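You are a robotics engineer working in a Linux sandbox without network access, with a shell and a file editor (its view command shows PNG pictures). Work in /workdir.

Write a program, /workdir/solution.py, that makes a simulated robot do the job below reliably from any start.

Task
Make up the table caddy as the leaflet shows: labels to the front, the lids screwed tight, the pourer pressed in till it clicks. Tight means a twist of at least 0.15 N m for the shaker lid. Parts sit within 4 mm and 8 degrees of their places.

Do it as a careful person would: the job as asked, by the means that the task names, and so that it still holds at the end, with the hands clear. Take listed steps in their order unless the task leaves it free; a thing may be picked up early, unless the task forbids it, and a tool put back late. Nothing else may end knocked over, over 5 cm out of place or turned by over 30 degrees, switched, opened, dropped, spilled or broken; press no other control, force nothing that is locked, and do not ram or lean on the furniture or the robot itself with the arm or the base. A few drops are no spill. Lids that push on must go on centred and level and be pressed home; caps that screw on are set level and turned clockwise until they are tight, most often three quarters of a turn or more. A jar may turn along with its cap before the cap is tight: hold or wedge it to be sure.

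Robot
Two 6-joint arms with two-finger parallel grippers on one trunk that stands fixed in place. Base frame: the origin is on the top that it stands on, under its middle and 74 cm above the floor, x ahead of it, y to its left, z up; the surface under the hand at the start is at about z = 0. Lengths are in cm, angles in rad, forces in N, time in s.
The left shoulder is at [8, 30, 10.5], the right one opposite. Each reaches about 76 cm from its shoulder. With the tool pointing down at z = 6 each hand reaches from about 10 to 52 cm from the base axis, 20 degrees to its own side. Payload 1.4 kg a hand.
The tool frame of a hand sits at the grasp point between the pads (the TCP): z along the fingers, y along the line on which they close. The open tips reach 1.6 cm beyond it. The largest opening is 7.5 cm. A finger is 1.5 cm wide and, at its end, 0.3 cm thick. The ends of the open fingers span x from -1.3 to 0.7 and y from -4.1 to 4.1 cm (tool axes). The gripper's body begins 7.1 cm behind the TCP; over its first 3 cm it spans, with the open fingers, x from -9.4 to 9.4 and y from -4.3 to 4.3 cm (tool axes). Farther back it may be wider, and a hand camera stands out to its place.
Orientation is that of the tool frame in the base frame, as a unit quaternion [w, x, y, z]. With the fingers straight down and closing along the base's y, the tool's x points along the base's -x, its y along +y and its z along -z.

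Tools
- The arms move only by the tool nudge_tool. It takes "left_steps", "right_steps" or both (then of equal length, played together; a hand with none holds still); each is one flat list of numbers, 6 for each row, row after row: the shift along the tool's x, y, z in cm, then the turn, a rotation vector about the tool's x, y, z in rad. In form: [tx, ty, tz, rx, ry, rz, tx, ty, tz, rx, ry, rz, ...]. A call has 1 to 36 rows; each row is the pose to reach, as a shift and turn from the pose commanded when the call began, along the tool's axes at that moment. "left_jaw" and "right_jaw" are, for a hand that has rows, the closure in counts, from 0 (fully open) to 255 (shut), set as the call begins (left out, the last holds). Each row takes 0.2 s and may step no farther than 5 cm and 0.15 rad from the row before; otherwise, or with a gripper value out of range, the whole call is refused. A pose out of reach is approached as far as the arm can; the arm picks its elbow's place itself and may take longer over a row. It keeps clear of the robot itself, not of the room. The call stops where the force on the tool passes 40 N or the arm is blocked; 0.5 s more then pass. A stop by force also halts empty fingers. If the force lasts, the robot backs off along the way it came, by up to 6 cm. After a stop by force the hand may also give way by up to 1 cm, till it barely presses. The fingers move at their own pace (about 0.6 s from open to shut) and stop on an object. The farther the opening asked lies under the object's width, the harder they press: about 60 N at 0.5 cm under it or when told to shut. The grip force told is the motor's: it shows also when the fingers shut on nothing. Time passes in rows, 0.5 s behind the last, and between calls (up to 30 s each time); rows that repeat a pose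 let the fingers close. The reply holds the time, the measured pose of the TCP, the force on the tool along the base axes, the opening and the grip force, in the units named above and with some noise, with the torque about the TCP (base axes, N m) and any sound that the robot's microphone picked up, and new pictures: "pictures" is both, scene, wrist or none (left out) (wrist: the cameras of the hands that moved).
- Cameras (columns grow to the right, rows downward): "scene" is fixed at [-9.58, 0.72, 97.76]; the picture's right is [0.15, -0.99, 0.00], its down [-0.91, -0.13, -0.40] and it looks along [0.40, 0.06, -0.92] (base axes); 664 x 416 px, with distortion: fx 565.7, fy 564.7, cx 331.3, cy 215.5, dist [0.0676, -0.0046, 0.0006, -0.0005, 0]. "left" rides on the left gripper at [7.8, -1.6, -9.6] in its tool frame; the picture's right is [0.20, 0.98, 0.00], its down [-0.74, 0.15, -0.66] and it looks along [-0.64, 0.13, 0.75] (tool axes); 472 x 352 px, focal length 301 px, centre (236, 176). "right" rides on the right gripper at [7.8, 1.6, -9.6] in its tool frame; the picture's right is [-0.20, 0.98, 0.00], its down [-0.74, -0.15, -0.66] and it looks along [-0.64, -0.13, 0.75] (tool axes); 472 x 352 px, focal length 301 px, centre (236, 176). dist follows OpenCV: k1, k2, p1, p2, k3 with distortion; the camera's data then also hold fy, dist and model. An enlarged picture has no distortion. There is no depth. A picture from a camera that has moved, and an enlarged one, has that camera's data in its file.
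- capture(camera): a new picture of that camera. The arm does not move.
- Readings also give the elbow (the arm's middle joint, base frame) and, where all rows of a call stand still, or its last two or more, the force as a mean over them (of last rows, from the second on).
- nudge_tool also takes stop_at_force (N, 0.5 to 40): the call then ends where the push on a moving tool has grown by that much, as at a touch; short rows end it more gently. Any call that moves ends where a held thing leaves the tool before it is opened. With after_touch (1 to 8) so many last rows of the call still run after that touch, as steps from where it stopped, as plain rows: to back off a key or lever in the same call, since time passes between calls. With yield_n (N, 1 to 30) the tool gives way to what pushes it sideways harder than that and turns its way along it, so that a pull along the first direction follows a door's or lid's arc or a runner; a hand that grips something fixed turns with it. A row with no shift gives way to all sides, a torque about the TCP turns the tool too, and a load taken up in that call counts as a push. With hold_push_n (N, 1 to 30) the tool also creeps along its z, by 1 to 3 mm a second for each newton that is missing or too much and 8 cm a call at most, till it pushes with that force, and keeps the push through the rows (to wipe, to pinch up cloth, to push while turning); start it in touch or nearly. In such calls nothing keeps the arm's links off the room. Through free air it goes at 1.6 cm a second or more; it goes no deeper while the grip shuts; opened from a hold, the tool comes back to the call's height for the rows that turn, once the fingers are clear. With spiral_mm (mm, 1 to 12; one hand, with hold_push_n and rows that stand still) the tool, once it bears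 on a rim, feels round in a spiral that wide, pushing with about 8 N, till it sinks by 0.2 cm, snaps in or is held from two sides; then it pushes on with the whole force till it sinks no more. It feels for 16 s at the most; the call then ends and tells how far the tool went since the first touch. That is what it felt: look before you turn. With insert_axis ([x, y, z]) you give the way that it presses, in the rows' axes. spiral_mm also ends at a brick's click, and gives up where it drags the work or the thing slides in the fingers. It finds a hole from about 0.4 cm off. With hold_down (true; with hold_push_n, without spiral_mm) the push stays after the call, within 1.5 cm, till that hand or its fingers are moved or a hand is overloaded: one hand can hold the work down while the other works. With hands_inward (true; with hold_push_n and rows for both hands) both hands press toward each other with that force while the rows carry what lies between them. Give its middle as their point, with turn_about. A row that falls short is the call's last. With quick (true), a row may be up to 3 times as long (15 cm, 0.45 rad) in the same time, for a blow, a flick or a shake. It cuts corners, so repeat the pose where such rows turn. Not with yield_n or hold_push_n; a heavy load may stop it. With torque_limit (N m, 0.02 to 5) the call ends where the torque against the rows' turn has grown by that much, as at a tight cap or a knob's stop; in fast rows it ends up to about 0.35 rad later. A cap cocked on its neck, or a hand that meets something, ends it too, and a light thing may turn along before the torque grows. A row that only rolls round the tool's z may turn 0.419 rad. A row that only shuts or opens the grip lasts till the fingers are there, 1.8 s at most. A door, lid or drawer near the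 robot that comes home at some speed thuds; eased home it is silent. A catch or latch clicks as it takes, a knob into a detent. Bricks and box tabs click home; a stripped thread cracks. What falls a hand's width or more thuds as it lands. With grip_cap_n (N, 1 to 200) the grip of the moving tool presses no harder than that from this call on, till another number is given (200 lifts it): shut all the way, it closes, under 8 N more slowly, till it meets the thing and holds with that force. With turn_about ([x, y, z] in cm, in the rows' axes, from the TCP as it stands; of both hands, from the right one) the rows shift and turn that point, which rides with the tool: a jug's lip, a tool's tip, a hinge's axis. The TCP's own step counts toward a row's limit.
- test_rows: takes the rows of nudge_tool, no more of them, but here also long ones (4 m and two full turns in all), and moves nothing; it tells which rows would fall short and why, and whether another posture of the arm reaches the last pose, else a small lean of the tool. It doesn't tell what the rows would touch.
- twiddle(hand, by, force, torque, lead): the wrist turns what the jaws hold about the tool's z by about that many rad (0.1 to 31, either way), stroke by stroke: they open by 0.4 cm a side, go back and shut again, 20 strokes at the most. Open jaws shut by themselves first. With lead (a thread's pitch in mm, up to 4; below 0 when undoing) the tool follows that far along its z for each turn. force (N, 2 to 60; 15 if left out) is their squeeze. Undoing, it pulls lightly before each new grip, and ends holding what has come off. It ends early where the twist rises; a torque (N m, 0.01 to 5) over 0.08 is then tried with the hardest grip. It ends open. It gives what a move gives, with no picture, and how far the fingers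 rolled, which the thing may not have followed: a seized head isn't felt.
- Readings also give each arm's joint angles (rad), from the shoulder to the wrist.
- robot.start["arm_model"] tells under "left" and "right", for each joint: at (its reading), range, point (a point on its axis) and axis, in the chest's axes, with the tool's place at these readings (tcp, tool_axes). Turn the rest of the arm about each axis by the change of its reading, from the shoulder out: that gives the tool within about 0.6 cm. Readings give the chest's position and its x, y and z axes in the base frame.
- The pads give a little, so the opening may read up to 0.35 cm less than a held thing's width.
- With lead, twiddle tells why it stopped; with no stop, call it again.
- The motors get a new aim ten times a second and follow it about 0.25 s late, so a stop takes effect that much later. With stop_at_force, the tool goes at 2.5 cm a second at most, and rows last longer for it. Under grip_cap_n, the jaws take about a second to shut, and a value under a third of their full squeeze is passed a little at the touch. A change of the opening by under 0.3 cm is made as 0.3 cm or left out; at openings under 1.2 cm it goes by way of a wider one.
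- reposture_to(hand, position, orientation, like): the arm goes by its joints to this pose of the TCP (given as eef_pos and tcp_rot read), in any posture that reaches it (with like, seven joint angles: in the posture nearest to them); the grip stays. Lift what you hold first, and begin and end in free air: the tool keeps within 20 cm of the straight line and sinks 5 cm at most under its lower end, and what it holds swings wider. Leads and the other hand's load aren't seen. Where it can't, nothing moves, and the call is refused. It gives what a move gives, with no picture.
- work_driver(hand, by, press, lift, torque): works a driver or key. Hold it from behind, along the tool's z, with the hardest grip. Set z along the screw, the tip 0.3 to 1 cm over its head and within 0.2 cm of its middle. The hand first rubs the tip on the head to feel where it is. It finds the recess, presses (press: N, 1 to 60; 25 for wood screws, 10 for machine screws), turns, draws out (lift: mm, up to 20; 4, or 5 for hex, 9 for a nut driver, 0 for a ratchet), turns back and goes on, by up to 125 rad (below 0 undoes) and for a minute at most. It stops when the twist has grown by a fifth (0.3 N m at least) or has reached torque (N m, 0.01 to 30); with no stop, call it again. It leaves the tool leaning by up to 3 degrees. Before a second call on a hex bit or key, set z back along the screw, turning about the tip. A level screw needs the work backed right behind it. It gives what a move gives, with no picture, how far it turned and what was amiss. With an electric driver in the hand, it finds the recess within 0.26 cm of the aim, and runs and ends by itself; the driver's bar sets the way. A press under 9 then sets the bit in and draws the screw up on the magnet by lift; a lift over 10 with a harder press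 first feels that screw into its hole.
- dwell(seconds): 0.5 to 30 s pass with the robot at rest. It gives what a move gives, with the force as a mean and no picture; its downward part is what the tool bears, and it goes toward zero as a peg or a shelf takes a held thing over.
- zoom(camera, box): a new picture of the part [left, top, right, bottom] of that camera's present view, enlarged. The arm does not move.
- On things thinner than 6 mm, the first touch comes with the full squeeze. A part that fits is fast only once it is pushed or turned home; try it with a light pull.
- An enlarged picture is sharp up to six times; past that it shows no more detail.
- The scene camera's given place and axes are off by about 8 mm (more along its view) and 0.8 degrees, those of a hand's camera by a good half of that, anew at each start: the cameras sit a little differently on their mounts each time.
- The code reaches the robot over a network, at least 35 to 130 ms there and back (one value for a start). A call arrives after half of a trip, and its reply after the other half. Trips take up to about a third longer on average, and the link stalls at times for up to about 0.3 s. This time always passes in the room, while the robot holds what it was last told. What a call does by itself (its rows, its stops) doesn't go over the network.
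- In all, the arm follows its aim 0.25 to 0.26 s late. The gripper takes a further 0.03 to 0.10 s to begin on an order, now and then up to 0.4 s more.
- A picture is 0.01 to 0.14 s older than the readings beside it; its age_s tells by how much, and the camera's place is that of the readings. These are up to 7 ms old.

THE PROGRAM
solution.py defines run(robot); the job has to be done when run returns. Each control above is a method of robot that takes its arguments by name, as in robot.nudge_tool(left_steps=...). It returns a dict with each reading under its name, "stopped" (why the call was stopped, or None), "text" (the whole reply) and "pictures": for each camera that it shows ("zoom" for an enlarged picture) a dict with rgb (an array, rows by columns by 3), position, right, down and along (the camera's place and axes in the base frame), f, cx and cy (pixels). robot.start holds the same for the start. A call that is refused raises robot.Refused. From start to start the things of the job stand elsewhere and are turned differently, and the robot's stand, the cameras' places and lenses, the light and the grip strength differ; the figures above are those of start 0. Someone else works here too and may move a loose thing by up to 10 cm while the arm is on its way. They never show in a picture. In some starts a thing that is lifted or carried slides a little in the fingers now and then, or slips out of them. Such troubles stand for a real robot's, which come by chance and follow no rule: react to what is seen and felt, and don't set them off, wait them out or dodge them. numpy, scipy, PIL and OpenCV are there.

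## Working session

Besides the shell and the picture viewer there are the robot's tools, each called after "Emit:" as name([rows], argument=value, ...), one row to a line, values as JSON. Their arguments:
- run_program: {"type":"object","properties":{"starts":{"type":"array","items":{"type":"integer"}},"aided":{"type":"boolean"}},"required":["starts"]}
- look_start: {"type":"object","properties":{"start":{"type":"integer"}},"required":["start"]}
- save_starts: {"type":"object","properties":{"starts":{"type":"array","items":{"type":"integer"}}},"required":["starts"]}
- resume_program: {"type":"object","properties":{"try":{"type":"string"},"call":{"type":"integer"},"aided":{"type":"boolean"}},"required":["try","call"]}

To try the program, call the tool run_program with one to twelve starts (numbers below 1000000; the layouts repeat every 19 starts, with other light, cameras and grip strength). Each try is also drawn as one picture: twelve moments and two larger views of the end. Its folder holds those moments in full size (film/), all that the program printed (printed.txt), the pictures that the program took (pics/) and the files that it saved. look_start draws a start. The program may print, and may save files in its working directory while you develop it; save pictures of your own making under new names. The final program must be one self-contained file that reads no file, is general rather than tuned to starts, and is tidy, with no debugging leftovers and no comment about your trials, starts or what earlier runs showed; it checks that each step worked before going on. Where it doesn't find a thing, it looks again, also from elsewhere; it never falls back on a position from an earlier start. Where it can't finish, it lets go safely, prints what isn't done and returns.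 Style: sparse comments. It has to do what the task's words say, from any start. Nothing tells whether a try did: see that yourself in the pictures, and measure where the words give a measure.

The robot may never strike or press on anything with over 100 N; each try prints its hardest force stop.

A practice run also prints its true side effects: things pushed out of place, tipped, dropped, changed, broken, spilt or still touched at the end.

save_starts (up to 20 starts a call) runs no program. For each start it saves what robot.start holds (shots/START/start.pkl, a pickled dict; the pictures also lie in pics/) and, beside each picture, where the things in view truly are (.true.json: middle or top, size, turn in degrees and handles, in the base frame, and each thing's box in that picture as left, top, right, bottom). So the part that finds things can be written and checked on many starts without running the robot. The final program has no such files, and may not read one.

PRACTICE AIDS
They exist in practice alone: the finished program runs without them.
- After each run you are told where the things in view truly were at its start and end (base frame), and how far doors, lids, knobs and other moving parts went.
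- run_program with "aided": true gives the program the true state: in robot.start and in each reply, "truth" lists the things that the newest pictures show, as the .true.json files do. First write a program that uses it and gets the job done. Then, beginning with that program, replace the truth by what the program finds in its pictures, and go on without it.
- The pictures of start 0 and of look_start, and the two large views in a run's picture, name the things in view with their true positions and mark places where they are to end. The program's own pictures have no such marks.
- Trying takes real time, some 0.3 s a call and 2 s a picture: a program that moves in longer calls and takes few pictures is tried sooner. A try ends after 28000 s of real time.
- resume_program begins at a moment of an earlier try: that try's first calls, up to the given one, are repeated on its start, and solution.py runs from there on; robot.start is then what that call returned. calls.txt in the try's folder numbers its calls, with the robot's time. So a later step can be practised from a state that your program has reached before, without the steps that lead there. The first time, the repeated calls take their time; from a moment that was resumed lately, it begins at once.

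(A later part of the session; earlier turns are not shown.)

```bash
cd /workdir && sed -n 205,260p src/b_vision.py; cat src/e_arm.py src/f_calib.py
```

```text
    @property
    def support(self):
        return self.score / max(self.amount, 1e-9)


def stiffness(*sigmas):
    return np.diag(1.0 / np.square(sigmas))


def fit_edges(shape, T, shots, prior, widths=(4, 3, 2, 1.4, 1, 0.8), play=0.0, anchor=None, owner=None):
    """Draws a shape's pose onto the edges in the shots.

    prior is the information that holds it to the anchor pose. Each shot may be off sideways by about play,
    and in scale to match.
    """
    anchor, play = T if anchor is None else anchor, max(play, 1e-4)
    size = 6 + 3 * len(shots)
    slips, result = np.zeros(size - 6), Fit(T)
    hold = np.zeros((size, size))
    hold[:6, :6] = prior
    hold[6:, 6:] = stiffness(*np.ravel([[play * s.f / norm(s.eye - T[:3, 3])] * 2 + [play / 4] for s in shots]))
    for width in widths:
        rows = []
        for k, shot in enumerate(shots):
            M = inv(shot.T) @ T
            index = shape.seen(inv(M)[:3, 3])
            Q = apply(M, shape.P[index])
            spread = shot.pixels(Q) - shot.pixels(apply(M, shape.P.mean(0)))
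            uv = shot.pixels(Q) + slips[3 * k:3 * k + 2] + slips[3 * k + 2] * spread
            keep = shot.open_at(uv) & (Q[:, 2] > 1) & shot.clear(apply(T, shape.P[index]), owner)
            if keep.sum() < 4:
                continue
            index, Q, uv = index[keep], Q[keep], uv[keep]
            n = image_normals(Q, shape.D[index] @ M[:3, :3].T)
            g = (shot.f / Q[:, 2:] * np.c_[n, -(n * Q[:, :2]).sum(1) / Q[:, 2]]) @ M[:3, :3]
            J = np.zeros((len(n), size))
            J[:, :6] = np.c_[g, np.cross(shape.P[index], g)]
            J[:, 6 + 3 * k:9 + 3 * k] = np.c_[n, (n * spread[keep]).sum(1)]
            rows.append((J, *shot.edges_across(uv, n, int(3 * width) + 1), shape.weight[index]))
        if not rows:
            return Fit(T)
        J, offset, strength, weight = (np.concatenate(part) for part in zip(*rows))
        away, x = np.r_[untwist(inv(anchor) @ T), slips], np.zeros(size)
        for _ in range(4):
            w = strength * np.exp(-0.5 * ((offset - (J @ x)[:, None]) / width) ** 2)
            best = w.argmax(1)[:, None]
            w, miss = np.take_along_axis(w, best, 1)[:, 0], np.take_along_axis(offset, best, 1)[:, 0]
            H = J.T @ (J * (weight * w * w)[:, None]) / width ** 2
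            x = np.linalg.solve(H + hold, J.T @ (weight * w * w * miss) / width ** 2 - hold @ away)
        T, slips = T @ twist(x[:6]), slips + x[6:]
        result = Fit(T, float(weight @ w), float(weight.sum()), H[:6, :6])
    return result


def sweep(shape, T, shot, reach):
    """Poses of the shape, near T, that suit a shot whose camera may point wrongly by up to reach (rad)."""
from d_room import *  # BUILD
from scipy.sparse.csgraph import dijkstra


# ---------------------------------------------------------------- the arms

# What sets an arm apart from its readings: foot, joint zeros, sag per N m, backlash, the camera's seat.
ERROR_MEAN = np.r_[0.2, 0, -0.07, np.zeros(6), 0, 7.5e-4, 7e-4, 0.0044, 0.0124, 0.016,
                   -0.002, -1e-4, 0, -1e-4, -2e-4, -6e-4, np.zeros(6)]
ERROR_SPREAD = np.r_[[0.06] * 3, 0.007, 0.006, 0.007, 0.028, 0.025, 0.048, 1e-5, 3e-4, 6e-4, 0.002, 0.004, 0.008,
                     [5e-4] * 6, 0.25, 0.32, 0.6, 0.006, 0.004, 0.004]
HOME = backward(pose(FLANGE[:3, :3], (33.7, 0, 12)))
COMPLIANCE = np.array([0.0125, 0.0125, 0.0125, 0.1, 0.1, 0.1])  # rad per N m
FULL_OPENING = 7.5


def picture_pose(picture):
    axes = np.c_[picture["right"], picture["down"], picture["along"]]
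    return pose(Rotation.from_matrix(axes).as_matrix(), picture["position"])


class Arm:
    """One arm. Joint angles are those that its motors read; poses are where the tool truly is."""

    def __init__(self, robot, side, room):
        self.robot, self.side, self.sign, self.room = robot, side, SIDES[side], room
        self.foot, self.errors = shift((6.0, 30.0 * self.sign, 0.0)), ERROR_MEAN.copy()
        self.way, self.other = np.zeros(6), None
        self.held = self.grip = self.leg = self.clasp = None
        self.sounds = []
        self.margin, self.random = 2.5, np.random.default_rng(0)
        self.note(robot.start)
        self.aim = self.read
        self.lens = Shot(robot.start["pictures"][side], None)
        self.seat = inv(self.read) @ picture_pose(robot.start["pictures"][side])
        self.postures, self.cameras = self.stances(), (None, None)

    def note(self, reply):
        self.reply, self.opening = reply, reply[self.side + "_opening"]
        turn = Rotation.from_quat(np.roll(reply[self.side + "_tcp_rot"], -1))
        self.read = pose(turn.as_matrix(), reply[self.side + "_eef_pos"])
        self.q = backward(inv(self.foot) @ self.read)
        self.force, self.torque = reply[self.side + "_force"], reply[self.side + "_wrist_torque"]
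        self.sounds.append(str(reply.get("heard")))
        if self.held:
            self.held.T = self.tool() @ self.grip

    def base(self, errors):
        return self.foot @ shift(errors[..., :3] + forward(HOME)[0][:3, 3] - forward(HOME + errors[..., 3:9])[0][..., :3, 3])

    def true_joints(self, q, way, errors):
        return q + errors[..., 3:9] + errors[..., 9:15] * gravity_torques(q) + errors[..., 15:21] * way

    def tool(self, q=None, way=0.0, errors=None):
        q, way = (self.q, self.way) if q is None else (q, way)
        errors = self.errors if errors is None else errors
        return self.base(errors) @ forward(self.true_joints(q, way, errors))[0]

    def mount(self, errors=None):
        return self.seat @ twist((self.errors if errors is None else errors)[..., 21:])

    def solve(self, T, way=0.0):
        true = q = backward(inv(self.base(self.errors)) @ T)
        for _ in range(2):
            q = q + true - self.true_joints(q, way, self.errors)
        return q

    def droop(self, q):
        """How far the load pulls the soft joints from their aims."""
        if not self.held:
            return 0.0
        T, points, axes = forward(q)
        lever = apply(T @ self.grip, self.held.kind.heart)[..., None, :] - points
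        return COMPLIANCE * self.held.kind.weight / 100 * (np.cross(lever, -UP) * axes).sum(-1)

    def leeway(self, q):
        return np.minimum(room_to_limits(q), room_to_limits(q + self.errors[3:9]) + 0.01)

    # ------------------------------------------------------------ room to move

    def spheres(self, Q, opening, load=None):
        T, joints, axes = forward(Q + self.errors[3:9] + self.errors[9:15] * gravity_torques(Q))
        hand = hand_spheres(self.sign, opening)
        hand = hand if load is None else np.r_[hand, load]
        elbow, wrist, centre = joints[:, 2], joints[:, 3], joints[:, 4]
        links = [elbow + (wrist - elbow) * t for t in (0.25, 0.5, 0.75, 1.0)]
        links += [centre + axes[:, 4] * d for d in (0.0, 3.5, 6.5)] + [(wrist + centre) / 2 + axes[:, 4] * 5]
        P = np.concatenate([apply(T, hand[:, :3]), np.stack(links, 1)], 1)
        return apply(self.base(self.errors), P), np.r_[hand[:, 3], [4.2] * 4, [3.5] * 4]

    def load(self):
        if not self.held:
            return None
        spheres = self.held.spheres()
        return np.c_[apply(self.grip, spheres[:, :3]), spheres[:, 3]]

    def outline(self):
        P, radii = self.spheres(self.q[None], self.opening, self.load())
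        return [slab(part.min(0) - 3, part.max(0) + 3) for part in (P[0, :-8], P[0, -8:])]

    def obstacles(self, skip=(), alone=False):
        return self.room.solids((self.held, *skip)) + ([] if alone else self.other.outline())

    def gaps(self, Q, opening=None, skip=(), load=None, alone=False):
        opening, solids = self.opening if opening is None else opening, self.obstacles(skip, alone)
        parts = np.array_split(Q, len(Q) // 1000 + 1)
        return np.concatenate([clearance(*self.spheres(part, opening, load), solids) for part in parts])

    def trace(self, a, b, step, turn):
        """Joint angles on the straight way from a to b, close enough for the given tool steps."""
        T = self.tool(np.linspace(a, b, 9))
        far, turned = apart(T[:-1], T[1:])
        return np.linspace(a, b, int(8 * max(far.max() / step, turned.max() / turn)) + 2)

    def retreat(self, q, way, distances):
        """Postures that take the tool away from that of q, leaning it outward as far as the wrist needs."""
        T, across = forward(q)[0], rot(2, q[0])
        leans = across @ rot(1, -np.arange(0, 1.2, 0.02)) @ across.T
        Q = backward(pose(leans @ T[:3, :3], T[:3, 3] + np.outer(distances, way)[:, None]))
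        good = self.leeway(Q) > 0
        return Q[np.arange(len(Q)), good.argmax(1)][good.any(1)]

    def route(self, goal):
        """Corners of a free way to the goal. A load is kept low and level."""
        ends, load, solids = np.array([self.q, goal]), self.load(), self.obstacles()
        tools, slack = self.tool(ends), np.minimum(self.gaps(ends, load=load) - 0.15, self.margin)
        ups = (tools @ self.grip)[:, :3, 2] if self.held else None

        def free(Q):
            T = self.tool(Q)
            need = [s + growth * np.maximum(norm(T[:, :3, 3] - end[:3, 3], axis=1) - 1, 0) for s, end in zip(slack, tools)]
            ok = clearance(*self.spheres(Q, self.opening, load), solids) >= np.minimum(np.min(need, 0), self.margin)
            return ok & ((T @ self.grip)[:, 2, 2] > ups[:, 2].min() - 0.25) if self.held else ok

        for growth, spread, count in ((0.25, 1, 160), (0.2, 1, 30), (0.1, 1, 70), (0.1, 3, 160), (0.03, 2, 40), (0, 2, 100)):
            if free(self.trace(self.q, goal, 1.2, 0.1)).all():
                return [goal]
            seeds = np.concatenate([self.retreat(q, way, (2, 4, 7, 11, 16, 22))
                                    for q, T in zip(ends, tools) for way in (UP, -T[:3, 2])])
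            (a, b), (t, scale) = self.random.choice(np.r_[ends, seeds], (2, 1500)), self.random.random((2, 1500, 1))
            Q = a + t * (b - a) + self.random.normal(size=(1500, 6)) * scale * spread * (0.3, 0.25, 0.2, 0.3, 0.2, 0.4)
            Q[:, 3] = np.minimum(Q[:, 3], UPPER[3] - 0.06)
            Q = np.r_[seeds, Q[self.leeway(Q) > 0][:700]]
            Q = np.r_[ends, Q[free(Q)][:count]]
            T = self.tool(Q)
            cost = norm(T[:, None, :3, 3] - T[:, :3, 3], axis=2) + 8 * norm(Q[:, None] - Q, axis=2) + 4
            if self.held:
                cost *= 1 + np.maximum(T[:, None, 2, 3], T[:, 2, 3]) / 12
            checked = set()
            while len(checked) < 250:
                length, before = dijkstra(cost, indices=1, return_predecessors=True)
                if np.isinf(length[0]):
                    break
                way = [0]
                while way[-1] != 1:
                    way.append(before[way[-1]])
                for i, j in zip(way, way[1:]):
                    if (i, j) not in checked:
                        checked.add((i, j))
                        if not free(self.trace(Q[i], Q[j], 1.2, 0.1)).all():
                            cost[i, j] = cost[j, i] = np.inf
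                            break
                else:
                    return list(Q[way[1:]])
        return None

    # ------------------------------------------------------------ moving

    def send(self, aims, jaw=None, **options):
        """Plays one call's rows and keeps track of the pose that is commanded after it."""
        rows = {self.side + "_steps": untwist(inv(self.aim) @ np.array(aims)).ravel().tolist()}
        if jaw is not None:
            rows[self.side + "_jaw"] = int(np.clip(round(255 * (1 - jaw / FULL_OPENING)), 0, 255))
        before = self.q
        self.note(self.robot.nudge_tool(**rows, **options))
        self.way = np.clip(self.way + (self.q - before) / 0.004, -1, 1)
        far, turned = apart(self.read, aims[-1])
        short = any(key.startswith(self.side + " hand out of reach") for key in self.reply)
        stopped = self.reply["stopped"] or ("out of reach" if short else None)
        self.aim = self.read if stopped else aims[-1]
        return stopped or ("blocked" if far > 4 or turned > 0.25 else None)

    def anchor(self):
        """Commands the aim outright, since rows only ever add to the last command."""
        turn = np.roll(Rotation.from_matrix(self.aim[:3, :3]).as_quat(), 1)
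        with contextlib.suppress(self.robot.Refused):
            self.note(self.robot.reposture_to(hand=self.side, position=self.aim[:3, 3].tolist(), orientation=turn.tolist(),
                                              like=self.reply[self.side + "_joint angles"]))

    def play(self, Q, **options):
        """Runs through joint angles, a row each; tells why it stopped early, if it did."""
        if not np.isfinite(Q).all():
            raise Trouble(f"out of the {self.side} arm's reach")
        aims = self.foot @ forward(Q - self.droop(Q))[0]
        for part in np.array_split(aims, (len(aims) + 35) // 36):
            stopped = self.send(part, **options)
            if stopped:
                return stopped
        return None

    def aimed(self):
        q = backward(inv(self.foot) @ self.aim)
        return q + self.droop(q)

    def travel(self, goal):
        corners = self.route(goal) if np.isfinite(goal).all() else None
        if corners is None:
            raise Trouble(f"no free way for the {self.side} arm")
        step, turn = (2.0, 0.09) if self.held else (3.5, 0.13)
        corners = [self.aimed()] + corners
        Q = np.concatenate([self.trace(a, b, step, turn)[1:] for a, b in zip(corners, corners[1:])])
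        Q = np.r_[[corners[0]] * 2, Q, [goal] * 2]
        stopped = self.play((Q[:-2] + Q[1:-1] + Q[2:]) / 3)
        self.way = np.where(np.abs(goal - corners[-2]) > 0.01, np.sign(goal - corners[-2]), self.way)
        if stopped:
            raise Trouble(f"the {self.side} arm was stopped on its way: {stopped}")
        far, turned = apart(self.tool(), self.tool(goal))
        if far > 0.85 or turned > (0.06 if self.held else 0.035):
            say(" lag", self.q - goal, far, turned)  # DEBUG
            self.anchor()

    def line(self, A, B, step=1.0, turn=0.08):
        far, turned = apart(A, B)
        t = np.linspace(0, 1, int(max(far / step, turned / turn)) + 2)[1:]
        T = between(A, B, t)
        T[:, :3, 3] = A[:3, 3] + np.outer(t, B[:3, 3] - A[:3, 3])
        return self.solve(T)

    def glide(self, T, step=1.0, **options):
        """Moves the tool straight to a pose."""
        Q = self.line(self.tool(self.aimed()), T, step)
        if not (room_to_limits(Q) > -0.04).all():
            raise Trouble(f"out of the {self.side} arm's reach")
        return self.play(np.r_[Q, Q[-1:]], **options)

    def settle(self, T, near=0.05, tries=10, strain=0.03):
        """Creeps through the joints' friction till the tool is at T."""
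        plain = self.solve(T)
        for _ in range(tries):
            far, turned = apart(self.tool(), T)
            if far < near and turned < near / 8:
                return
            miss = self.solve(T, self.way) - self.q
            turning_back = (miss * self.way < 0) & (np.abs(miss) > 0.0008)
            step = miss + 0.002 * np.sign(miss) * turning_back
            if self.play(self.trace(self.aimed(), plain + np.clip(self.aimed() + step - plain, -strain, strain), 1.0, 0.1)):
                return

    def relax(self):
        self.play(self.trace(self.aimed(), self.q, 1.0, 0.1))

    def jaws(self, opening):
        self.send([self.aim] * 4, opening)

    def emptied(self):
        return self.opening < min(0.5 * self.clasp, 0.2)

    def withdraw(self, distance):
        """Draws the hand back along its fingers, as far as it can go."""
        T = self.tool(self.aimed())
        Q = self.line(T, T @ shift(-distance * UP), 0.7)
        Q = Q[np.cumprod(room_to_limits(Q) > -0.02) > 0]
        if len(Q):
            self.play(np.r_[Q, Q[-1:]])

    def rise(self, height=26.0):
        Q = np.r_[[self.aimed()], self.retreat(self.aimed(), UP, np.arange(1.5, height - self.aim[2, 3], 1.5))]
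        if len(Q) > 1:
            self.play(np.concatenate([self.trace(a, b, 2.0, 0.1)[1:] for a, b in zip(Q, Q[1:])]))

    def park(self):
        rests = np.array([[turn * self.sign, -0.55, 0.05, -0.25, 0.0, 0.0] for turn in (0.9, 0.6, 0.3, 0.0)])
        if np.abs(self.q - rests).max(1).min() > 0.05:
            self.travel(rests[np.argmax(self.gaps(rests) > 2.5)])

    # ------------------------------------------------------------ seeing

    def blinds(self):
        """Convex pieces of the hand, in its camera's frame."""
        return [apply(inv(self.mount()), piece) for piece in finger_corners(self.opening)]

    def look(self, around=None):
        """A picture from the hand camera, enlarged round the given points."""
        half, centre = self.lens.size / 2, None
        if around is not None:
            uv = np.clip(self.lens.pixels(apply(inv(self.tool() @ self.mount()), around)), 0, self.lens.size)
            half = half * np.clip(((uv.max(0) - uv.min(0) + 24) / self.lens.size).max(), 0.2, 1)
            centre = np.clip((uv.max(0) + uv.min(0)) / 2, half, self.lens.size - half)
        if half[0] < 0.45 * self.lens.size[0]:
            box = np.r_[np.ceil(centre - half), np.floor(centre + half)].tolist()
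            picture = self.robot.zoom(camera=self.side, box=box)["pictures"]["zoom"]
        else:
            picture = self.robot.capture(camera=self.side)["pictures"][self.side]
        shot = Shot(picture, None)
        shot.arm, shot.way = self, self.way
        shot.q = backward(inv(self.foot) @ picture_pose(picture) @ inv(self.seat))
        shot.T = self.tool(shot.q, shot.way) @ self.mount()
        for piece in self.blinds():
            shot.cover(piece, 0.008 * self.margin ** 2)
        return shot

    def stances(self):
        """Many postures from which the camera looks down on the table."""
        Q = self.random.uniform((-1.7, -0.9, -1.0, -1.9, -1.25, -1.9), (1.7, 1.3, 1.1, -0.12, 1.25, 1.9), (160000, 6))
        T = np.concatenate([self.foot @ forward(part)[0] for part in np.split(Q, 16)])
        x, y, z = T[:, :3, 3].T
        keep = (z > 6) & (z < 38) & (x > 10) & (x < 56) & (y * self.sign > -20) & (T[:, 2, 2] < -0.35)
        return Q[keep & ((T @ self.seat)[:, 2, 2] < -0.25)]

    def sights(self, points):
        """For each stance: the camera's place, and which of the points are in its picture."""
        if self.cameras[0] is not self.errors:
            self.cameras = self.errors, self.tool(self.postures) @ self.mount()
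        self.lens.covered[:] = 0
        for piece in self.blinds():
            self.lens.cover(piece, 0.04)
        self.lens.covered[:8], self.lens.covered[:, :8], self.lens.covered[:, -8:] = 1, 1, 1
        Q = apply(inv(self.cameras[1]), points)
        return self.cameras[1][:, :3, 3], self.lens.open_at(self.lens.pixels(Q)) & (Q[..., 2] > 4)

    def take_stance(self, merit, bonus=None):
        """Goes to the free stance of most merit; bonus(i) may add to that of the best few."""
        merit = merit - 0.04 * norm(self.postures - self.q, axis=1)
        best = np.argsort(-merit)[:1500]
        best = best[self.gaps(self.postures[best], load=self.load()) > self.margin + 0.5]
        if self.held:
            best = best[(self.tool(self.postures[best]) @ self.grip)[:, 2, 2] > min(0.7, self.held.T[2, 2] - 0.2)]
        best = best[:40]
        if bonus:
            best = best[np.argsort([-merit[i] - bonus(i) for i in best])]
        for i in best[:4]:
            if self.route(self.postures[i]):
                self.travel(self.postures[i])
                return i
        raise Trouble(f"the {self.side} arm finds no place to look from")
from e_arm import *  # BUILD


# ---------------------------------------------------------------- calibration on the caddy

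def screen_off(shot, things):
    shot.screens = [(thing, thing.T, faces) for thing in things for faces in thing.kind.shape.bodies]
    return shot


def find_caddy(shot):
    places = grid(np.arange(24, 46, 0.6), np.arange(-22, 27, 0.6), (-0.08, 0, 0.08))
    poses = pose(rot(2, places[:, 2]), places * (1, 1, 0))
    score = sum(edge_scores(CADDY.shape, part, shot, 4, 200)[0] for part in (poses, shift((0, 0, 2)) @ poses))
    fits = [lock_on_caddy(shot, poses[i], 0.06) for i in distinct(places, score, 2.5, 5)]
    return max(fits, key=lambda fit: fit.score * fit.support)


def lock_on_caddy(shot, T, reach):
    starts = sweep(CADDY.shape, T, shot, reach) if reach else [T]
    fits = [fit_edges(CADDY.shape, start, [shot], stiffness(2, 2, 2, 0.1, 0.1, 0.1)) for start in starts]
    return max(fits, key=lambda fit: fit.score * fit.support)


class Calibration:
    """Finds the caddy's place and both arms' errors from how the caddy appears in their pictures."""

    def __init__(self, arms, caddy):
        self.arms, self.caddy, self.sightings = arms, caddy, {arm: [] for arm in arms}
        self.place = np.r_[caddy.T[:2, 3], 0.0]

    def add(self, shot, fit):
        if fit.amount < 60 or fit.support < 0.6:
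            return False
        doubt = np.linalg.inv(fit.info + 1e-3 * np.eye(6)) + np.linalg.inv(stiffness(0.03, 0.03, 0.03, 1e-3, 4e-3, 1e-3))
        self.sightings[shot.arm].append((shot.q, shot.way, inv(shot.T) @ fit.T, np.linalg.cholesky(np.linalg.inv(doubt)).T))
        return True

    def misses(self, arm, X):
        q, way, seen, weight = (np.array(part) for part in zip(*self.sightings[arm]))
        caddy, errors = pose(rot(2, X[:, 2]), X[:, :3] * (1, 1, 0))[:, None], X[:, None, 3:]
        return (weight @ untwist(inv(caddy) @ arm.tool(q, way, errors) @ arm.mount(errors) @ seen)[..., None])[..., 0]

    def update(self):
        n = len(ERROR_MEAN)
        mean, hold = np.r_[self.place, ERROR_MEAN, ERROR_MEAN], 1 / np.r_[5, 5, 0.05, ERROR_SPREAD, ERROR_SPREAD] ** 2
        x = np.concatenate([self.place] + [arm.errors for arm in self.arms])
        for scale in (100, 30, 10, 5, 5):
            H, g = np.diag(hold), hold * (x - mean)
            for k, arm in enumerate(self.arms):
                if self.sightings[arm]:
                    own = np.r_[0:3, 3 + n * k:3 + n * (k + 1)]
                    r = self.misses(arm, x[own] + 1e-5 * np.eye(n + 4, n + 3, -1))
                    r = (r / np.sqrt(1 + (r[0] ** 2).sum(1, keepdims=True) / scale ** 2)).reshape(n + 4, -1)
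                    J = (r[1:] - r[0]) / 1e-5
                    H[np.ix_(own, own)] += J @ J.T
                    g[own] += J @ r[0]
            x = x - np.linalg.solve(H, g)
        self.place, self.caddy.T = x[:3], pose(rot(2, x[2]), (x[0], x[1], 0))
        for arm, errors in zip(self.arms, x[3:].reshape(2, n)):
            arm.errors = errors

    def good(self, arm):
        if not self.sightings[arm]:
            return 0
        return int((norm(self.misses(arm, np.r_[self.place, arm.errors][None])[0], axis=1) < 6).sum())
```

```bash
cd /workdir && cat src/g_sight.py src/h_bench.py
```

```text
from f_calib import *  # BUILD


# ---------------------------------------------------------------- finding things

SURE, LIKELY = 0.76, 0.6


def ramp(x, zero, one):
    return np.clip((x - zero) / (one - zero), 0, 1)


def raw_tones(shot):
    """Greenness (which warm or cool light leaves alone), warmth and brightness, as logarithms."""
    L = np.log(shot.smooth + 4)
    return np.dstack([L @ np.float32([-0.6, 1, -0.4]), L[..., 0] - L[..., 2], L.mean(2)])


def usual_tone(shots):
    return np.median(np.concatenate([raw_tones(shot)[shot.covered == 0][::7] for shot in shots]), 0)


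def pixels_per_cm(shot):
    return shot.f * max(-shot.T[2, 2], 0.5) / max(shot.eye[2] - 2, 8)


def cue(shot, name):
    """How much each pixel looks like the named thing, from 0 to 1."""
    if name not in shot.cache:
        green, warm, light = np.moveaxis(raw_tones(shot) - shot.arm.tint, 2, 0)
        bright = light - np.median(light[shot.covered == 0][::7])
        plain = ramp(np.abs(green), 0.06, 0.035) * ramp(warm, 0.02, -0.08)
        if name == "cheese":
            like = ramp(green, 0.03, 0.06) * ramp(green, 0.22, 0.17) * ramp(light, -1, -0.4)
            like *= ramp(warm - green, -0.05, 0.03) * ramp(warm, 0.85, 0.65)
        elif name == "chilli":
            like = ramp(green, -0.09, -0.17)
        elif name == "oregano":
            mirroring = ramp(warm - green, 0.32, 0.22) * ramp(light, -0.35, -0.6)
            like = ramp(green, 0.04, 0.1) * np.maximum(ramp(warm - green, 0.06, -0.02), mirroring)
        elif name == "oil":
            like = ramp(green, 0.05, 0.15) * ramp(warm - 2 * green, 0, 0.15) * ramp(light, 0.1, -0.25)
        elif name == "lid":
            disc = cv2.getStructuringElement(cv2.MORPH_ELLIPSE, (2 * int(0.22 * pixels_per_cm(shot)) + 3,) * 2)
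            dots = ramp(cv2.morphologyEx(bright, cv2.MORPH_BLACKHAT, disc), 0.05, 0.2) * plain
            like = ramp(cv2.GaussianBlur(dots, (0, 0), 0.3 * pixels_per_cm(shot)), 0.04, 0.2)
        elif name == "bright":
            like = ramp(bright, -0.3, 0.5)
        else:
            like = plain * ramp(bright, -0.25, -0.55)
        shot.cache[name] = like.astype(np.float16)
    return shot.cache[name]


def votes(name, shots, points, size):
    """How much the shots agree that a blob of the named look lies at each point."""
    total, count = np.zeros(len(points)), np.zeros(len(points))
    for shot in shots:
        open_, sigma = (shot.covered == 0).astype(np.float32), 0.5 * size * pixels_per_cm(shot)
        Q = apply(inv(shot.T), points)
        uv = shot.pixels(Q)
        inside = shot.open_at(uv) & (Q[:, 2] > 3)
        total += inside * shot.at(cv2.GaussianBlur(cue(shot, name) * open_, (0, 0), sigma), uv)
        count += inside * shot.at(cv2.GaussianBlur(open_, (0, 0), sigma), uv)
    return total / (count + 0.7)


def colour_scores(name, kind, poses, shot):
    """For many poses at once: how much of the thing's coloured part shows its colour, and how much is in view."""
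    M = inv(shot.T) @ poses
    Q, normals = apply(M, kind.skin[:, :3]), kind.skin[:, 3:] @ np.swapaxes(M[:, :3, :3], 1, 2)
    uv = shot.pixels(Q)
    area = np.maximum(-(unit(Q) * normals).sum(-1), 0) * shot.open_at(uv) * (Q[..., 2] > 3)
    return (area * shot.at(cue(shot, name), uv)).sum(1), area.sum(1)


def appraise(name, kind, poses, shots):
    """Evidence for each of many like poses, from colour and from rough edges."""
    edges = np.sum([edge_scores(kind.shape, poses, shot, max(1, round(0.2 * pixels_per_cm(shot))), 80)
                    for shot in shots], 0)
    colour = np.sum([colour_scores(name, kind, poses, shot) for shot in shots], 0)
    return 2 * edges[0] / (edges[1] + 20) + colour[0] / (colour[1] + 2)


def in_view(shots, p):
    return [shot for shot in shots if apply(inv(shot.T), p)[2] > 3 and shot.open_at(shot.project(p))]


def spread(thing, T, frame, *sigmas):
    """Information that holds a thing at T, given how far it may shift and turn along the axes of a frame."""
    A = adjoint(inv(frame) @ T)
    return A.T @ stiffness(*sigmas) @ A + np.diag([0] * 5 + [1e5 * thing.kind.round])


def on_table(thing, T, slide, lift, tilt, turn):
    return spread(thing, T, shift(apply(T, thing.kind.heart)), slide, slide, lift, tilt, tilt, turn)


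def coloured(thing, fit, shots):
    views = fit.views or [fit.T] * len(shots)
    score, amount = np.sum([colour_scores(thing.name, thing.kind, T[None], shot) for T, shot in zip(views, shots)], 0)[:, 0]
    fit.colour = score / (amount + 1)
    return fit


def merit(fit):
    return fit.score / (fit.amount + 15) + 0.25 * fit.colour


def track(thing, T, shot, prior):
    """The best fit near T to one close picture. It is tried from several sides, as glass shows each edge twice."""
    shape, scale = thing.kind.shape, shot.f / norm(shot.eye - apply(T, thing.kind.middle))
    draws = np.random.default_rng(0).normal(size=(1500, 6)) * np.linspace(0, 1.3, 1500)[:, None] ** 0.5
    poses = T @ twist(draws @ np.linalg.inv(np.linalg.cholesky(prior)))
    score, amount = edge_scores(shape, poses, shot, max(1, round(0.08 * scale)))
    marks = shot.project(apply(poses, shape.P[::len(shape.P) // 4])).reshape(len(poses), -1)
    starts = poses[[0] + distinct(marks, score / (amount + 15), 0.4 * scale, 7)]
    widths = np.geomspace(max(0.14 * scale, 2), max(0.04 * scale, 1), 4)

    def worth(fit):
        away = untwist(inv(T) @ fit.T)
        return fit.score / (fit.amount + 15) - 0.004 * away @ prior @ away

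    best = max((fit_edges(shape, start, [shot], prior, widths, anchor=T, owner=thing) for start in starts), key=worth)
    return fit_edges(shape, best.T, [shot], prior, widths[[2, 3, 3]], anchor=T, owner=thing)


def fuse(thing, T, shots, floors=()):
    """Joins the fits to several close pictures, each of whose cameras may be a little off."""
    fits = [track(thing, T, shot, on_table(thing, T, 0.4, 0.3, 0.06, 0.1)) for shot in shots]
    doubt = np.linalg.inv(on_table(thing, T, 0.2, 0.2, 0.01, 0.01))
    weights = [fit.support ** 2 * np.linalg.inv(np.linalg.inv(fit.info + np.eye(6)) + doubt) for fit in fits]
    pull = sum(weight @ untwist(inv(T) @ fit.T) for weight, fit in zip(weights, fits))
    T = T @ twist(np.linalg.solve(sum(weights) + 1e-3 * np.eye(6), pull))
    level = thing.kind.seated(T, floors) if floors else None
    score, amount = np.sum([(fit.score, fit.amount) for fit in fits], 0)
    return coloured(thing, Fit(T if level is None else level, score, amount, views=[fit.T for fit in fits]), shots)


def refit(thing, T, shots, room):
    """Fits a loose thing to all the shots at once, and seats it level if it nearly is."""
    shape, widths = thing.kind.shape, (6, 4, 3, 2, 1.4, 1)
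    fit = fit_edges(shape, T, shots, on_table(thing, T, 1, 0.25, 0.1, 0.3), widths, 0.12, owner=thing)
    T = thing.kind.seated(fit.T, room.floors(apply(fit.T, thing.kind.middle)))
    if T is not None:
        seated = fit_edges(shape, T, shots, on_table(thing, T, 1, 0.08, 0.001, 0.3), widths, 0.12, owner=thing)
        fit = seated if seated.support > fit.support - 0.03 else fit
    return coloured(thing, fit, shots)


def examine(thing, spot, shots, room):
    """The best fits among all the ways in which the thing may rest with its coloured part near a spot."""
    kind, steps, starts, scores = thing.kind, np.arange(-2, 3) * 0.6, [], []
    for R, lift in kind.rests:
        floors, low = room.floors(spot + R @ (kind.middle - kind.heart)), (kind.corners @ R[2]).min() - lift
        floors = floors[:1] if 0.1 < R[2, 2] < 0.99 else floors
        perch = spot[2] - kind.heart @ R[2] + low
        offsets = grid(steps, steps, (perch + steps[1:4] if perch > POCKET_FLOOR + 1.2 else np.array(floors)) - low)
        poses = pose(R, offsets + (spot - R @ kind.heart) * (1, 1, 0))
        score = appraise(thing.name, kind, poses, shots)
        starts.append(poses[score.argmax()])
        scores.append(score.max())
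    starts = np.array(starts)
    picked = set(np.argsort(scores)[-2:]) | set(distinct(starts[:, :3, 2], scores, 0.25, 5))
    return sorted((refit(thing, starts[i], shots, room) for i in picked), key=merit, reverse=True)


def neck_support(thing, fit, shots):
    """How clearly a jar's neck shows where the fit puts it: this tells the two ends of a lying jar apart."""
    fixed = stiffness(0.01, 0.01, 0.01, 0.001, 0.001, 0.001)
    necks = [fit_edges(thing.kind.neck, T, [shot], fixed, [max(1, 0.04 * shot.f / norm(shot.eye - T[:3, 3]))], owner=thing)
             for T, shot in zip(fit.views, shots)]
    return (3 + sum(neck.score for neck in necks)) / (10 + sum(neck.amount for neck in necks))


def make_out(thing, shots, room):
    """The best fit to close pictures of a thing that is about where it was thought to be."""
    kind, fits = thing.kind, examine(thing, thing.heart, shots, room)
    starts = [fits[i].T for i in distinct(np.array([f.T[:3, 2] for f in fits]), [merit(f) for f in fits], 0.15, 2)]
    if abs(starts[0][2, 2]) < 0.3:
        heart = apply(starts[0], kind.heart)
        starts.append(shift(heart) @ spin(2, np.pi) @ shift(-heart) @ starts[0])
    fits = [fuse(thing, T, shots, room.floors(apply(T, kind.middle))) for T in starts + [thing.T]]
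    return max(fits, key=lambda fit: merit(fit) + (0.4 * neck_support(thing, fit, shots) if thing.name in PRINT else 0))


def search(thing, shots, area, room):
    """Fits at the likeliest free places within an area (x0, y0, x1, y1), the best first."""
    kind, fits = thing.kind, []
    heights = np.unique([np.round((kind.heart - kind.corners) @ R[2] + lift + 0.4).max() for R, lift in kind.rests])
    points = grid(np.arange(area[0], area[2], 0.7), np.arange(area[1], area[3], 0.7), heights)
    above = apply(room["caddy"].T, grid(np.arange(-6, 6, 0.7), np.arange(-17, 17, 0.7), heights[-1] + np.arange(1, 14)))
    above = above[((above[:, :2] > area[:2]) & (above[:, :2] < area[2:])).all(1) & (room.gap(above, thing) < heights[-1] + 1)]
    points = np.r_[points, above]
    points = points[room.gap(points, thing) > 0.9]
    vote = votes(thing.name, shots, points, kind.blob) - 0.6 * votes(thing.name, shots, points, 3.5 * kind.blob)
    for i in distinct(points, vote, 3.5, 4 if thing.name in PRINT else 10):
        nearest = sorted(in_view(shots, points[i]), key=lambda shot: norm(shot.eye - points[i]) / shot.f)
        if vote[i] > max(0.06, 0.4 * vote.max()) and nearest and all(merit(fit) < SURE for fit in fits):
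            fit = examine(thing, points[i], nearest[:5], room)[0]
            if room.gap(apply(fit.T, kind.heart[None]), thing) > 0.5:
                fits.append(fit)
    return sorted(fits, key=merit, reverse=True)


def word_match(thing, T, shot):
    """How well the front of a jar at T shows its word; None if that side is not in good view."""
    width, height, ink = PRINT[thing.name]
    ys, zs = np.arange(1.9, -1.91, -0.05), thing.kind.label + np.arange(1.1, -1.11, -0.05)
    P = apply(T, grid(zs, ys, [-2.33])[:, ::-1])
    uv, way = shot.project(P), shot.eye - P.mean(0)
    plain = shot.open_at(uv[::9]) & shot.clear(P[::9], thing)
    if -unit(way) @ T[:3, 0] < 0.3 or shot.f / norm(way) < 12 or plain.mean() < 0.9:
        return None
    canvas = cv2.putText(np.zeros((120, 600), np.uint8), thing.name.upper(), (20, 90), cv2.FONT_HERSHEY_SIMPLEX, 2.5, 255, 9)
    x, y, w, h = cv2.boundingRect(canvas)
    word = cv2.resize(np.float32(canvas[y:y + h, x:x + w]), (round(20 * width), round(20 * height)), interpolation=cv2.INTER_AREA)
    word = cv2.GaussianBlur(np.pad(word, ((4, 4), (1, 1))), (0, 0), 1.2)
    patch = ink * np.log(shot.sample(shot.smooth, uv.reshape(len(zs), len(ys), 2)).mean(2) + 10)
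    patch, word = (cv2.GaussianBlur(a, (0, 0), 0.8) - cv2.GaussianBlur(a, (0, 0), 4) for a in (patch, word))
    return float(cv2.matchTemplate(patch, word, cv2.TM_CCOEFF_NORMED).max())


def read_sides(thing, views, shots):
    """For each side of a jar, the best match with its word; NaN for a side not yet seen."""
    marks = [[word_match(thing, T @ turn, shot) for T, shot in zip(views, shots)] for turn in thing.kind.symmetries]
    return np.array([max((mark for mark in side if mark is not None), default=np.nan) for side in marks])


def find_large(kind, shots, places, count):
    """Fits of a large thing that stands on the table at one of the places (x, y, turn)."""
    poses = pose(rot(2, places[:, 2]), places * (1, 1, 0))
    score, amount = np.sum([edge_scores(kind.shape, poses, shot, 4, 90) for shot in shots], 0)
    fits = [fit_edges(kind.shape, poses[i], shots, stiffness(2, 2, 0.03, 0.002, 0.002, 0.1), (6, 4, 3, 2, 1.4, 1), 0.1)
            for i in distinct(places, score / (amount + 100), 3.0, count)]
    return sorted(fits, key=lambda fit: -fit.score / (fit.amount + 100))
from g_sight import *  # BUILD


# ---------------------------------------------------------------- getting to know the table

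PARTS = [("oil", CRUET), ("oregano", SHAKER), ("chilli", SHAKER), ("cheese", SHAKER), ("lid", LID), ("lid", LID),
         ("lid", LID), ("sign", SIGN), ("pourer", POURER)]


class Bench:
    """The two arms and what they have found out."""

    def __init__(self, robot):
        self.robot, self.room = robot, Room()
        self.arms = [Arm(robot, side, self.room) for side in SIDES]
        self.arms[0].other, self.arms[1].other = self.arms[::-1]
        self.caddy = self.calibration = None
        self.shots, self.awake = [], False

    def use(self, arm):
        if not arm.other.held:
            arm.other.park()
        return arm

    def wake(self, attempt):
        """Calibrates the arms and finds all things, keeping high over the table till then."""
        self.room.things, self.shots = [], []
        self.room.unknown = [slab((14, -75, 0), (70, 75, 16)),
                             slab((0, -75, 0), (20, 75, 32), T=shift((43, 0, 0)) @ spin(1, np.pi / 6))]
        for arm in self.arms:
            arm.errors, arm.margin = ERROR_MEAN.copy(), 2.5
            arm.rise()
            arm.jaws(0)
        for arm in self.arms:
            arm.park()
        self.search_caddy()
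        for arm in self.arms:
            self.study_caddy(self.use(arm), 5)
            arm.tint = usual_tone([shot for shot in self.shots if shot.arm is arm])
            self.survey(arm, min(4 + attempt, 6))
        self.take_stock()
        self.room.unknown = []
        for arm in self.arms[::-1]:
            self.study_caddy(self.use(arm), 4)
            arm.margin = 1.3
        self.shots, self.awake = [], True

    def search_caddy(self):
        for y, arm in itertools.product((0, 12, -12), self.arms):
            points = grid((27, 43), y + np.arange(-24, 25, 6), (3,))
            eyes, seen = self.use(arm).sights(points)
            arm.take_stance(3 * seen.mean(1) + unit(eyes - points.mean(0))[:, 2])
            fit = find_caddy(arm.look())
            if fit.support > 0.68 and fit.amount > 200:
                self.caddy = self.room.add(Thing("caddy", CADDY, fit.T))
                self.calibration = Calibration(self.arms, self.caddy)
                self.calibration.add(self.sight_caddy(arm)[0], fit)
                self.calibration.update()
                x, y = self.caddy.T[:2, 3]
                return self.room.fence(x + 36, y + 63, y - 76)
        raise Trouble("the caddy is not to be seen")

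    def sight_caddy(self, arm):
        shot = screen_off(arm.look(), [thing for thing in self.room.things if thing is not self.caddy])
        self.shots.append(shot)
        return shot, lock_on_caddy(shot, self.caddy.T, 0.16 if self.calibration.good(arm) < 3 else 0.04)

    def study_caddy(self, arm, count):
        """Looks at the caddy from postures unlike those so far."""
        points = apply(self.caddy.T, grid((-5, 5), (-14, -5, 5, 14), (3,)))
        tried, goal = [q for q, *_ in self.calibration.sightings[arm]], self.calibration.good(arm) + count
        for _ in range(2 * count):
            eyes, seen = arm.sights(points)
            far = norm(eyes - points.mean(0), axis=1)
            novelty = np.min([norm((arm.postures - q) * (1.5, 1, 1, 1.5, 1.5, 0.6), axis=1) for q in tried or [arm.q]], 0)
            i = arm.take_stance(novelty - 0.03 * far - 10 * np.maximum(0.75 - seen.mean(1), 0) - (far > 42)
                                - ((eyes[:, 2] - 3) / far < 0.5))
            tried.append(arm.postures[i])
            if self.calibration.add(*self.sight_caddy(arm)):
                self.calibration.update()
            if self.calibration.good(arm) >= goal:
                return
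        raise Trouble(f"the {arm.side} arm could not be calibrated")

    # ------------------------------------------------------------ the parts

    def survey(self, arm, count, points=None):
        """Looks over an arm's side of the table, or the given points, from where they have been seen least."""
        if points is None:
            points = grid(np.arange(16, 62, 5), self.caddy.T[1, 3] + arm.sign * np.arange(8, 56, 5), [3])
        self.use(arm).jaws(0)
        for _ in range(count):
            eyes, seen = arm.sights(points)
            cover = sum((shot.open_at(shot.project(points)) & (norm(points - shot.eye, axis=1) < 50)
                         for shot in self.shots), np.zeros(len(points)))
            worth = (seen * ramp(norm(eyes[:, None] - points, axis=2), 70, 35)) @ 0.45 ** cover / (0.45 ** cover).sum()
            novelty = np.min([norm(eyes - shot.eye, axis=1) for shot in self.shots[-4:]] or [eyes[:, 0]], 0)
            arm.take_stance(4 * worth + 0.03 * np.minimum(novelty, 15))
            self.shots.append(arm.look())

    def take_stock(self):
        for shot in self.shots:
            shot.T = shot.arm.tool(shot.q, shot.way) @ shot.arm.mount()
        x, y = self.caddy.T[:2, 3]
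        places = grid(np.arange(x + 16, x + 36), np.arange(y - 30, y + 30), np.arange(-2, 3) * 0.05)
        self.room.add(Thing("leaflet", LEAFLET, find_large(LEAFLET, self.shots, places, 4)[0].T))
        boards = []
        for sign in (1, -1):
            places = grid(np.arange(x - 7, x + 7, 0.7), y + sign * np.arange(21, 36, 0.7), np.arange(-4, 5) * 0.05)
            boards.append(self.room.add(Thing("board", BOARD, find_large(BOARD, self.shots, places, 3)[0].T)))
        grey = min(boards, key=lambda board: votes("bright", self.shots, apply(board.T, grid((-9, 0, 9), (-5, 5), [1])), 2).mean())
        self.room.add(Thing("cup", CUP, grey.T @ shift(CUP_ON_BOARD)))
        for name, kind in PARTS:
            thing = Thing(name, kind, np.eye(4))
            self.seek(thing, (11, y - 52, x + 24, y + 52))
            self.room.add(thing)
            if kind is SIGN and thing.T[2, 2] > 0.9:
                thing.faced = True
                self.room.add(Thing("rest", REST, thing.T @ shift((0, 0, -0.5))))

    def seek(self, thing, area):
        """Finds a thing in the latest pictures, and takes more where they don't show it."""
        for _ in range(3):
            fits = search(thing, [screen_off(shot, self.room.things) for shot in self.shots], area, self.room)
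            say("   seek", thing.name, *("%.2f %.2f %.0f %.2f %s" % (merit(fit), fit.support, fit.amount, fit.colour, fit.T[:3, 3].round()) for fit in fits[:2]))  # DEBUG
            for fit in fits[:2]:
                thing.T, thing.faced = fit.T, False
                if merit(fit) > SURE or (merit(fit) > 0.5 and self.measure(thing)):
                    return
            area = self.room.area
            for arm in self.arms:
                self.survey(arm, 2)
        raise Trouble(f"the {thing.name} is not to be found")

    def come_near(self, thing, earlier, unread):
        """Gives a free arm, brought to see a thing from a new side; unread are normals of faces that are still to be seen."""
        points, merits = thing.bounds, {}
        for arm in [arm for arm in self.arms if not arm.held]:
            eyes, seen = arm.sights(np.r_[points, (points + thing.middle) / 2])
            far, way = norm(eyes - thing.middle, axis=1), unit(eyes - thing.middle)
            novelty = np.min([norm(way - unit(shot.eye - thing.middle), axis=1) for shot in earlier] or [far], 0)
            merits[arm] = (4 * seen.mean(1) - 0.04 * np.abs(far - 20) + 1.5 * np.minimum(novelty, 0.9)
                           - 2 * np.abs(way[:, 2] - 0.7) + sum(ramp(way @ n, 0.33, 0.5) for n in unread))
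        arm = max(merits, key=lambda arm: np.sort(merits[arm])[-20] + 0.02 * arm.sign * thing.middle[1])
        others = screen_off(arm.lens, self.room.things)

        def in_sight(i):
            others.T = arm.cameras[1][i]
            return 4 * others.clear((points + thing.middle) / 2 + 0.3 * UP, thing).mean()

        self.use(arm).take_stance(merits[arm], in_sight)
        return arm

    def close_up(self, thing, earlier, unread=(), also=None):
        points = thing.bounds
        more = also.corners if also else 2 * thing.heart - points if abs(thing.T[2, 2]) < 0.3 else points
        return screen_off(self.come_near(thing, earlier, unread).look(np.r_[points, more]), self.room.things)

    def measure(self, thing, label=False):
        """Looks at a thing from two sides or more, if need be till its label's side is known; tells if it is there."""
        shots, unread = [], ()
        for _ in range(6):
            shots.append(self.close_up(thing, shots, unread))
            fit = make_out(thing, shots, self.room)
            say("   measure", thing.name, len(shots), "%.2f %.2f %.0f %.2f" % (merit(fit), fit.support, fit.amount, fit.colour), shot=shots[-1], fits=[(thing, fit.T)])  # DEBUG
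            if fit.colour < 0.22 or merit(fit) < min(0.36 + 0.08 * len(shots), LIKELY):
                return False
            thing.move_to(fit.T)
            if label and not thing.faced:
                unread = self.read_label(thing, fit, shots)
            if len(shots) > 1 and merit(fit) > LIKELY + 0.05 and (thing.faced or not len(unread)):
                break
        return True

    def inspect(self, thing):
        for _ in range(3):
            if self.measure(thing, thing.name in PRINT):
                return
            self.relocate(thing)
        raise Trouble(f"the {thing.name} cannot be made out")

    def read_label(self, thing, fit, shots):
        """Turns a jar's frame to its label, if that can be told; gives the sides that may still be looked at."""
        marks = read_sides(thing, [thing.alike(T) for T in fit.views], shots)
        say("   marks", marks)  # DEBUG
        blank = marks < 0.58
        if np.nan_to_num(marks).max() > 0.68 or (blank.sum() == 3 and len(shots) > 2):
            thing.T, thing.faced = thing.T @ spin(2, np.pi / 2 * np.nan_to_num(marks, nan=0.6).argmax()), True
        normals = -(thing.T[:3, :3] @ rot(2, np.arange(4) * np.pi / 2))[:, :, 0]
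        return normals[(~blank | blank.all()) & (normals[:, 2] > -0.5)]

    def relocate(self, thing):
        """Looks round for a thing that is not where it was, keeping above wherever it may be."""
        self.shots, (x, y, _) = [], thing.middle
        for arm in self.arms:
            arm.rise()
        self.room.unknown = [slab((x - 14, y - 14, 0), (x + 14, y + 14, thing.kind.height + CADDY_TOP))]
        self.survey(self.arms[int(y < 0)], 3, grid(x + np.arange(-12, 13, 4), y + np.arange(-12, 13, 4), [3]))
        self.seek(thing, np.clip((x - 15, y - 15, x + 15, y + 15), self.room.area[:2] * 2, self.room.area[2:] * 2))
        self.room.unknown = []

    def check_caddy(self):
        """Looks where the caddy stands now, from where the arms were calibrated; what is in it goes along."""
        points = apply(self.caddy.T, grid((-7, 7), (-19, -6, 6, 19), (3,)))
        for arm in self.arms[::-1 if points[:, 1].mean() < 0 else 1] * 2:
            eyes, seen = arm.sights(points)
            way = unit(eyes - points.mean(0))
            strange = np.min([norm(arm.postures - q, axis=1) for q, *_ in self.calibration.sightings[arm]], 0)
            self.use(arm).take_stance(3 * seen.mean(1) + way[:, 2] - 0.5 * way[:, 0] - 5 * strange + arm.random.random(len(eyes)))
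            shot = screen_off(arm.look(), [thing for thing in self.room.things if thing is not self.caddy])
            fit = lock_on_caddy(shot, self.caddy.T, 0.04)
            fit = fit if fit.support > 0.7 else find_caddy(shot)
            say("  caddy at %.2f %.0f" % (fit.support, fit.amount), fit.T[:3, 3] - self.caddy.T[:3, 3], shot=shot, fits=[(self.caddy, fit.T)])  # DEBUG
            if fit.support > 0.62 and fit.amount > 120:
                move = pose(rot(2, np.arctan2(fit.T[1, 0], fit.T[0, 0])), fit.T[:3, 3] * (1, 1, 0)) @ inv(self.caddy.T)
                if norm(apply(move, points) - points, axis=1).max() > 0.4:
                    for thing in [thing for thing in self.room.things if self.in_caddy(thing)]:
                        thing.T = move @ thing.T
                return
        raise Trouble("the caddy is not to be seen")

    def in_caddy(self, thing):
        return (np.abs(apply(inv(self.caddy.T), thing.middle)[:2]) < CADDY.solids[0].half[:2]).all()
```

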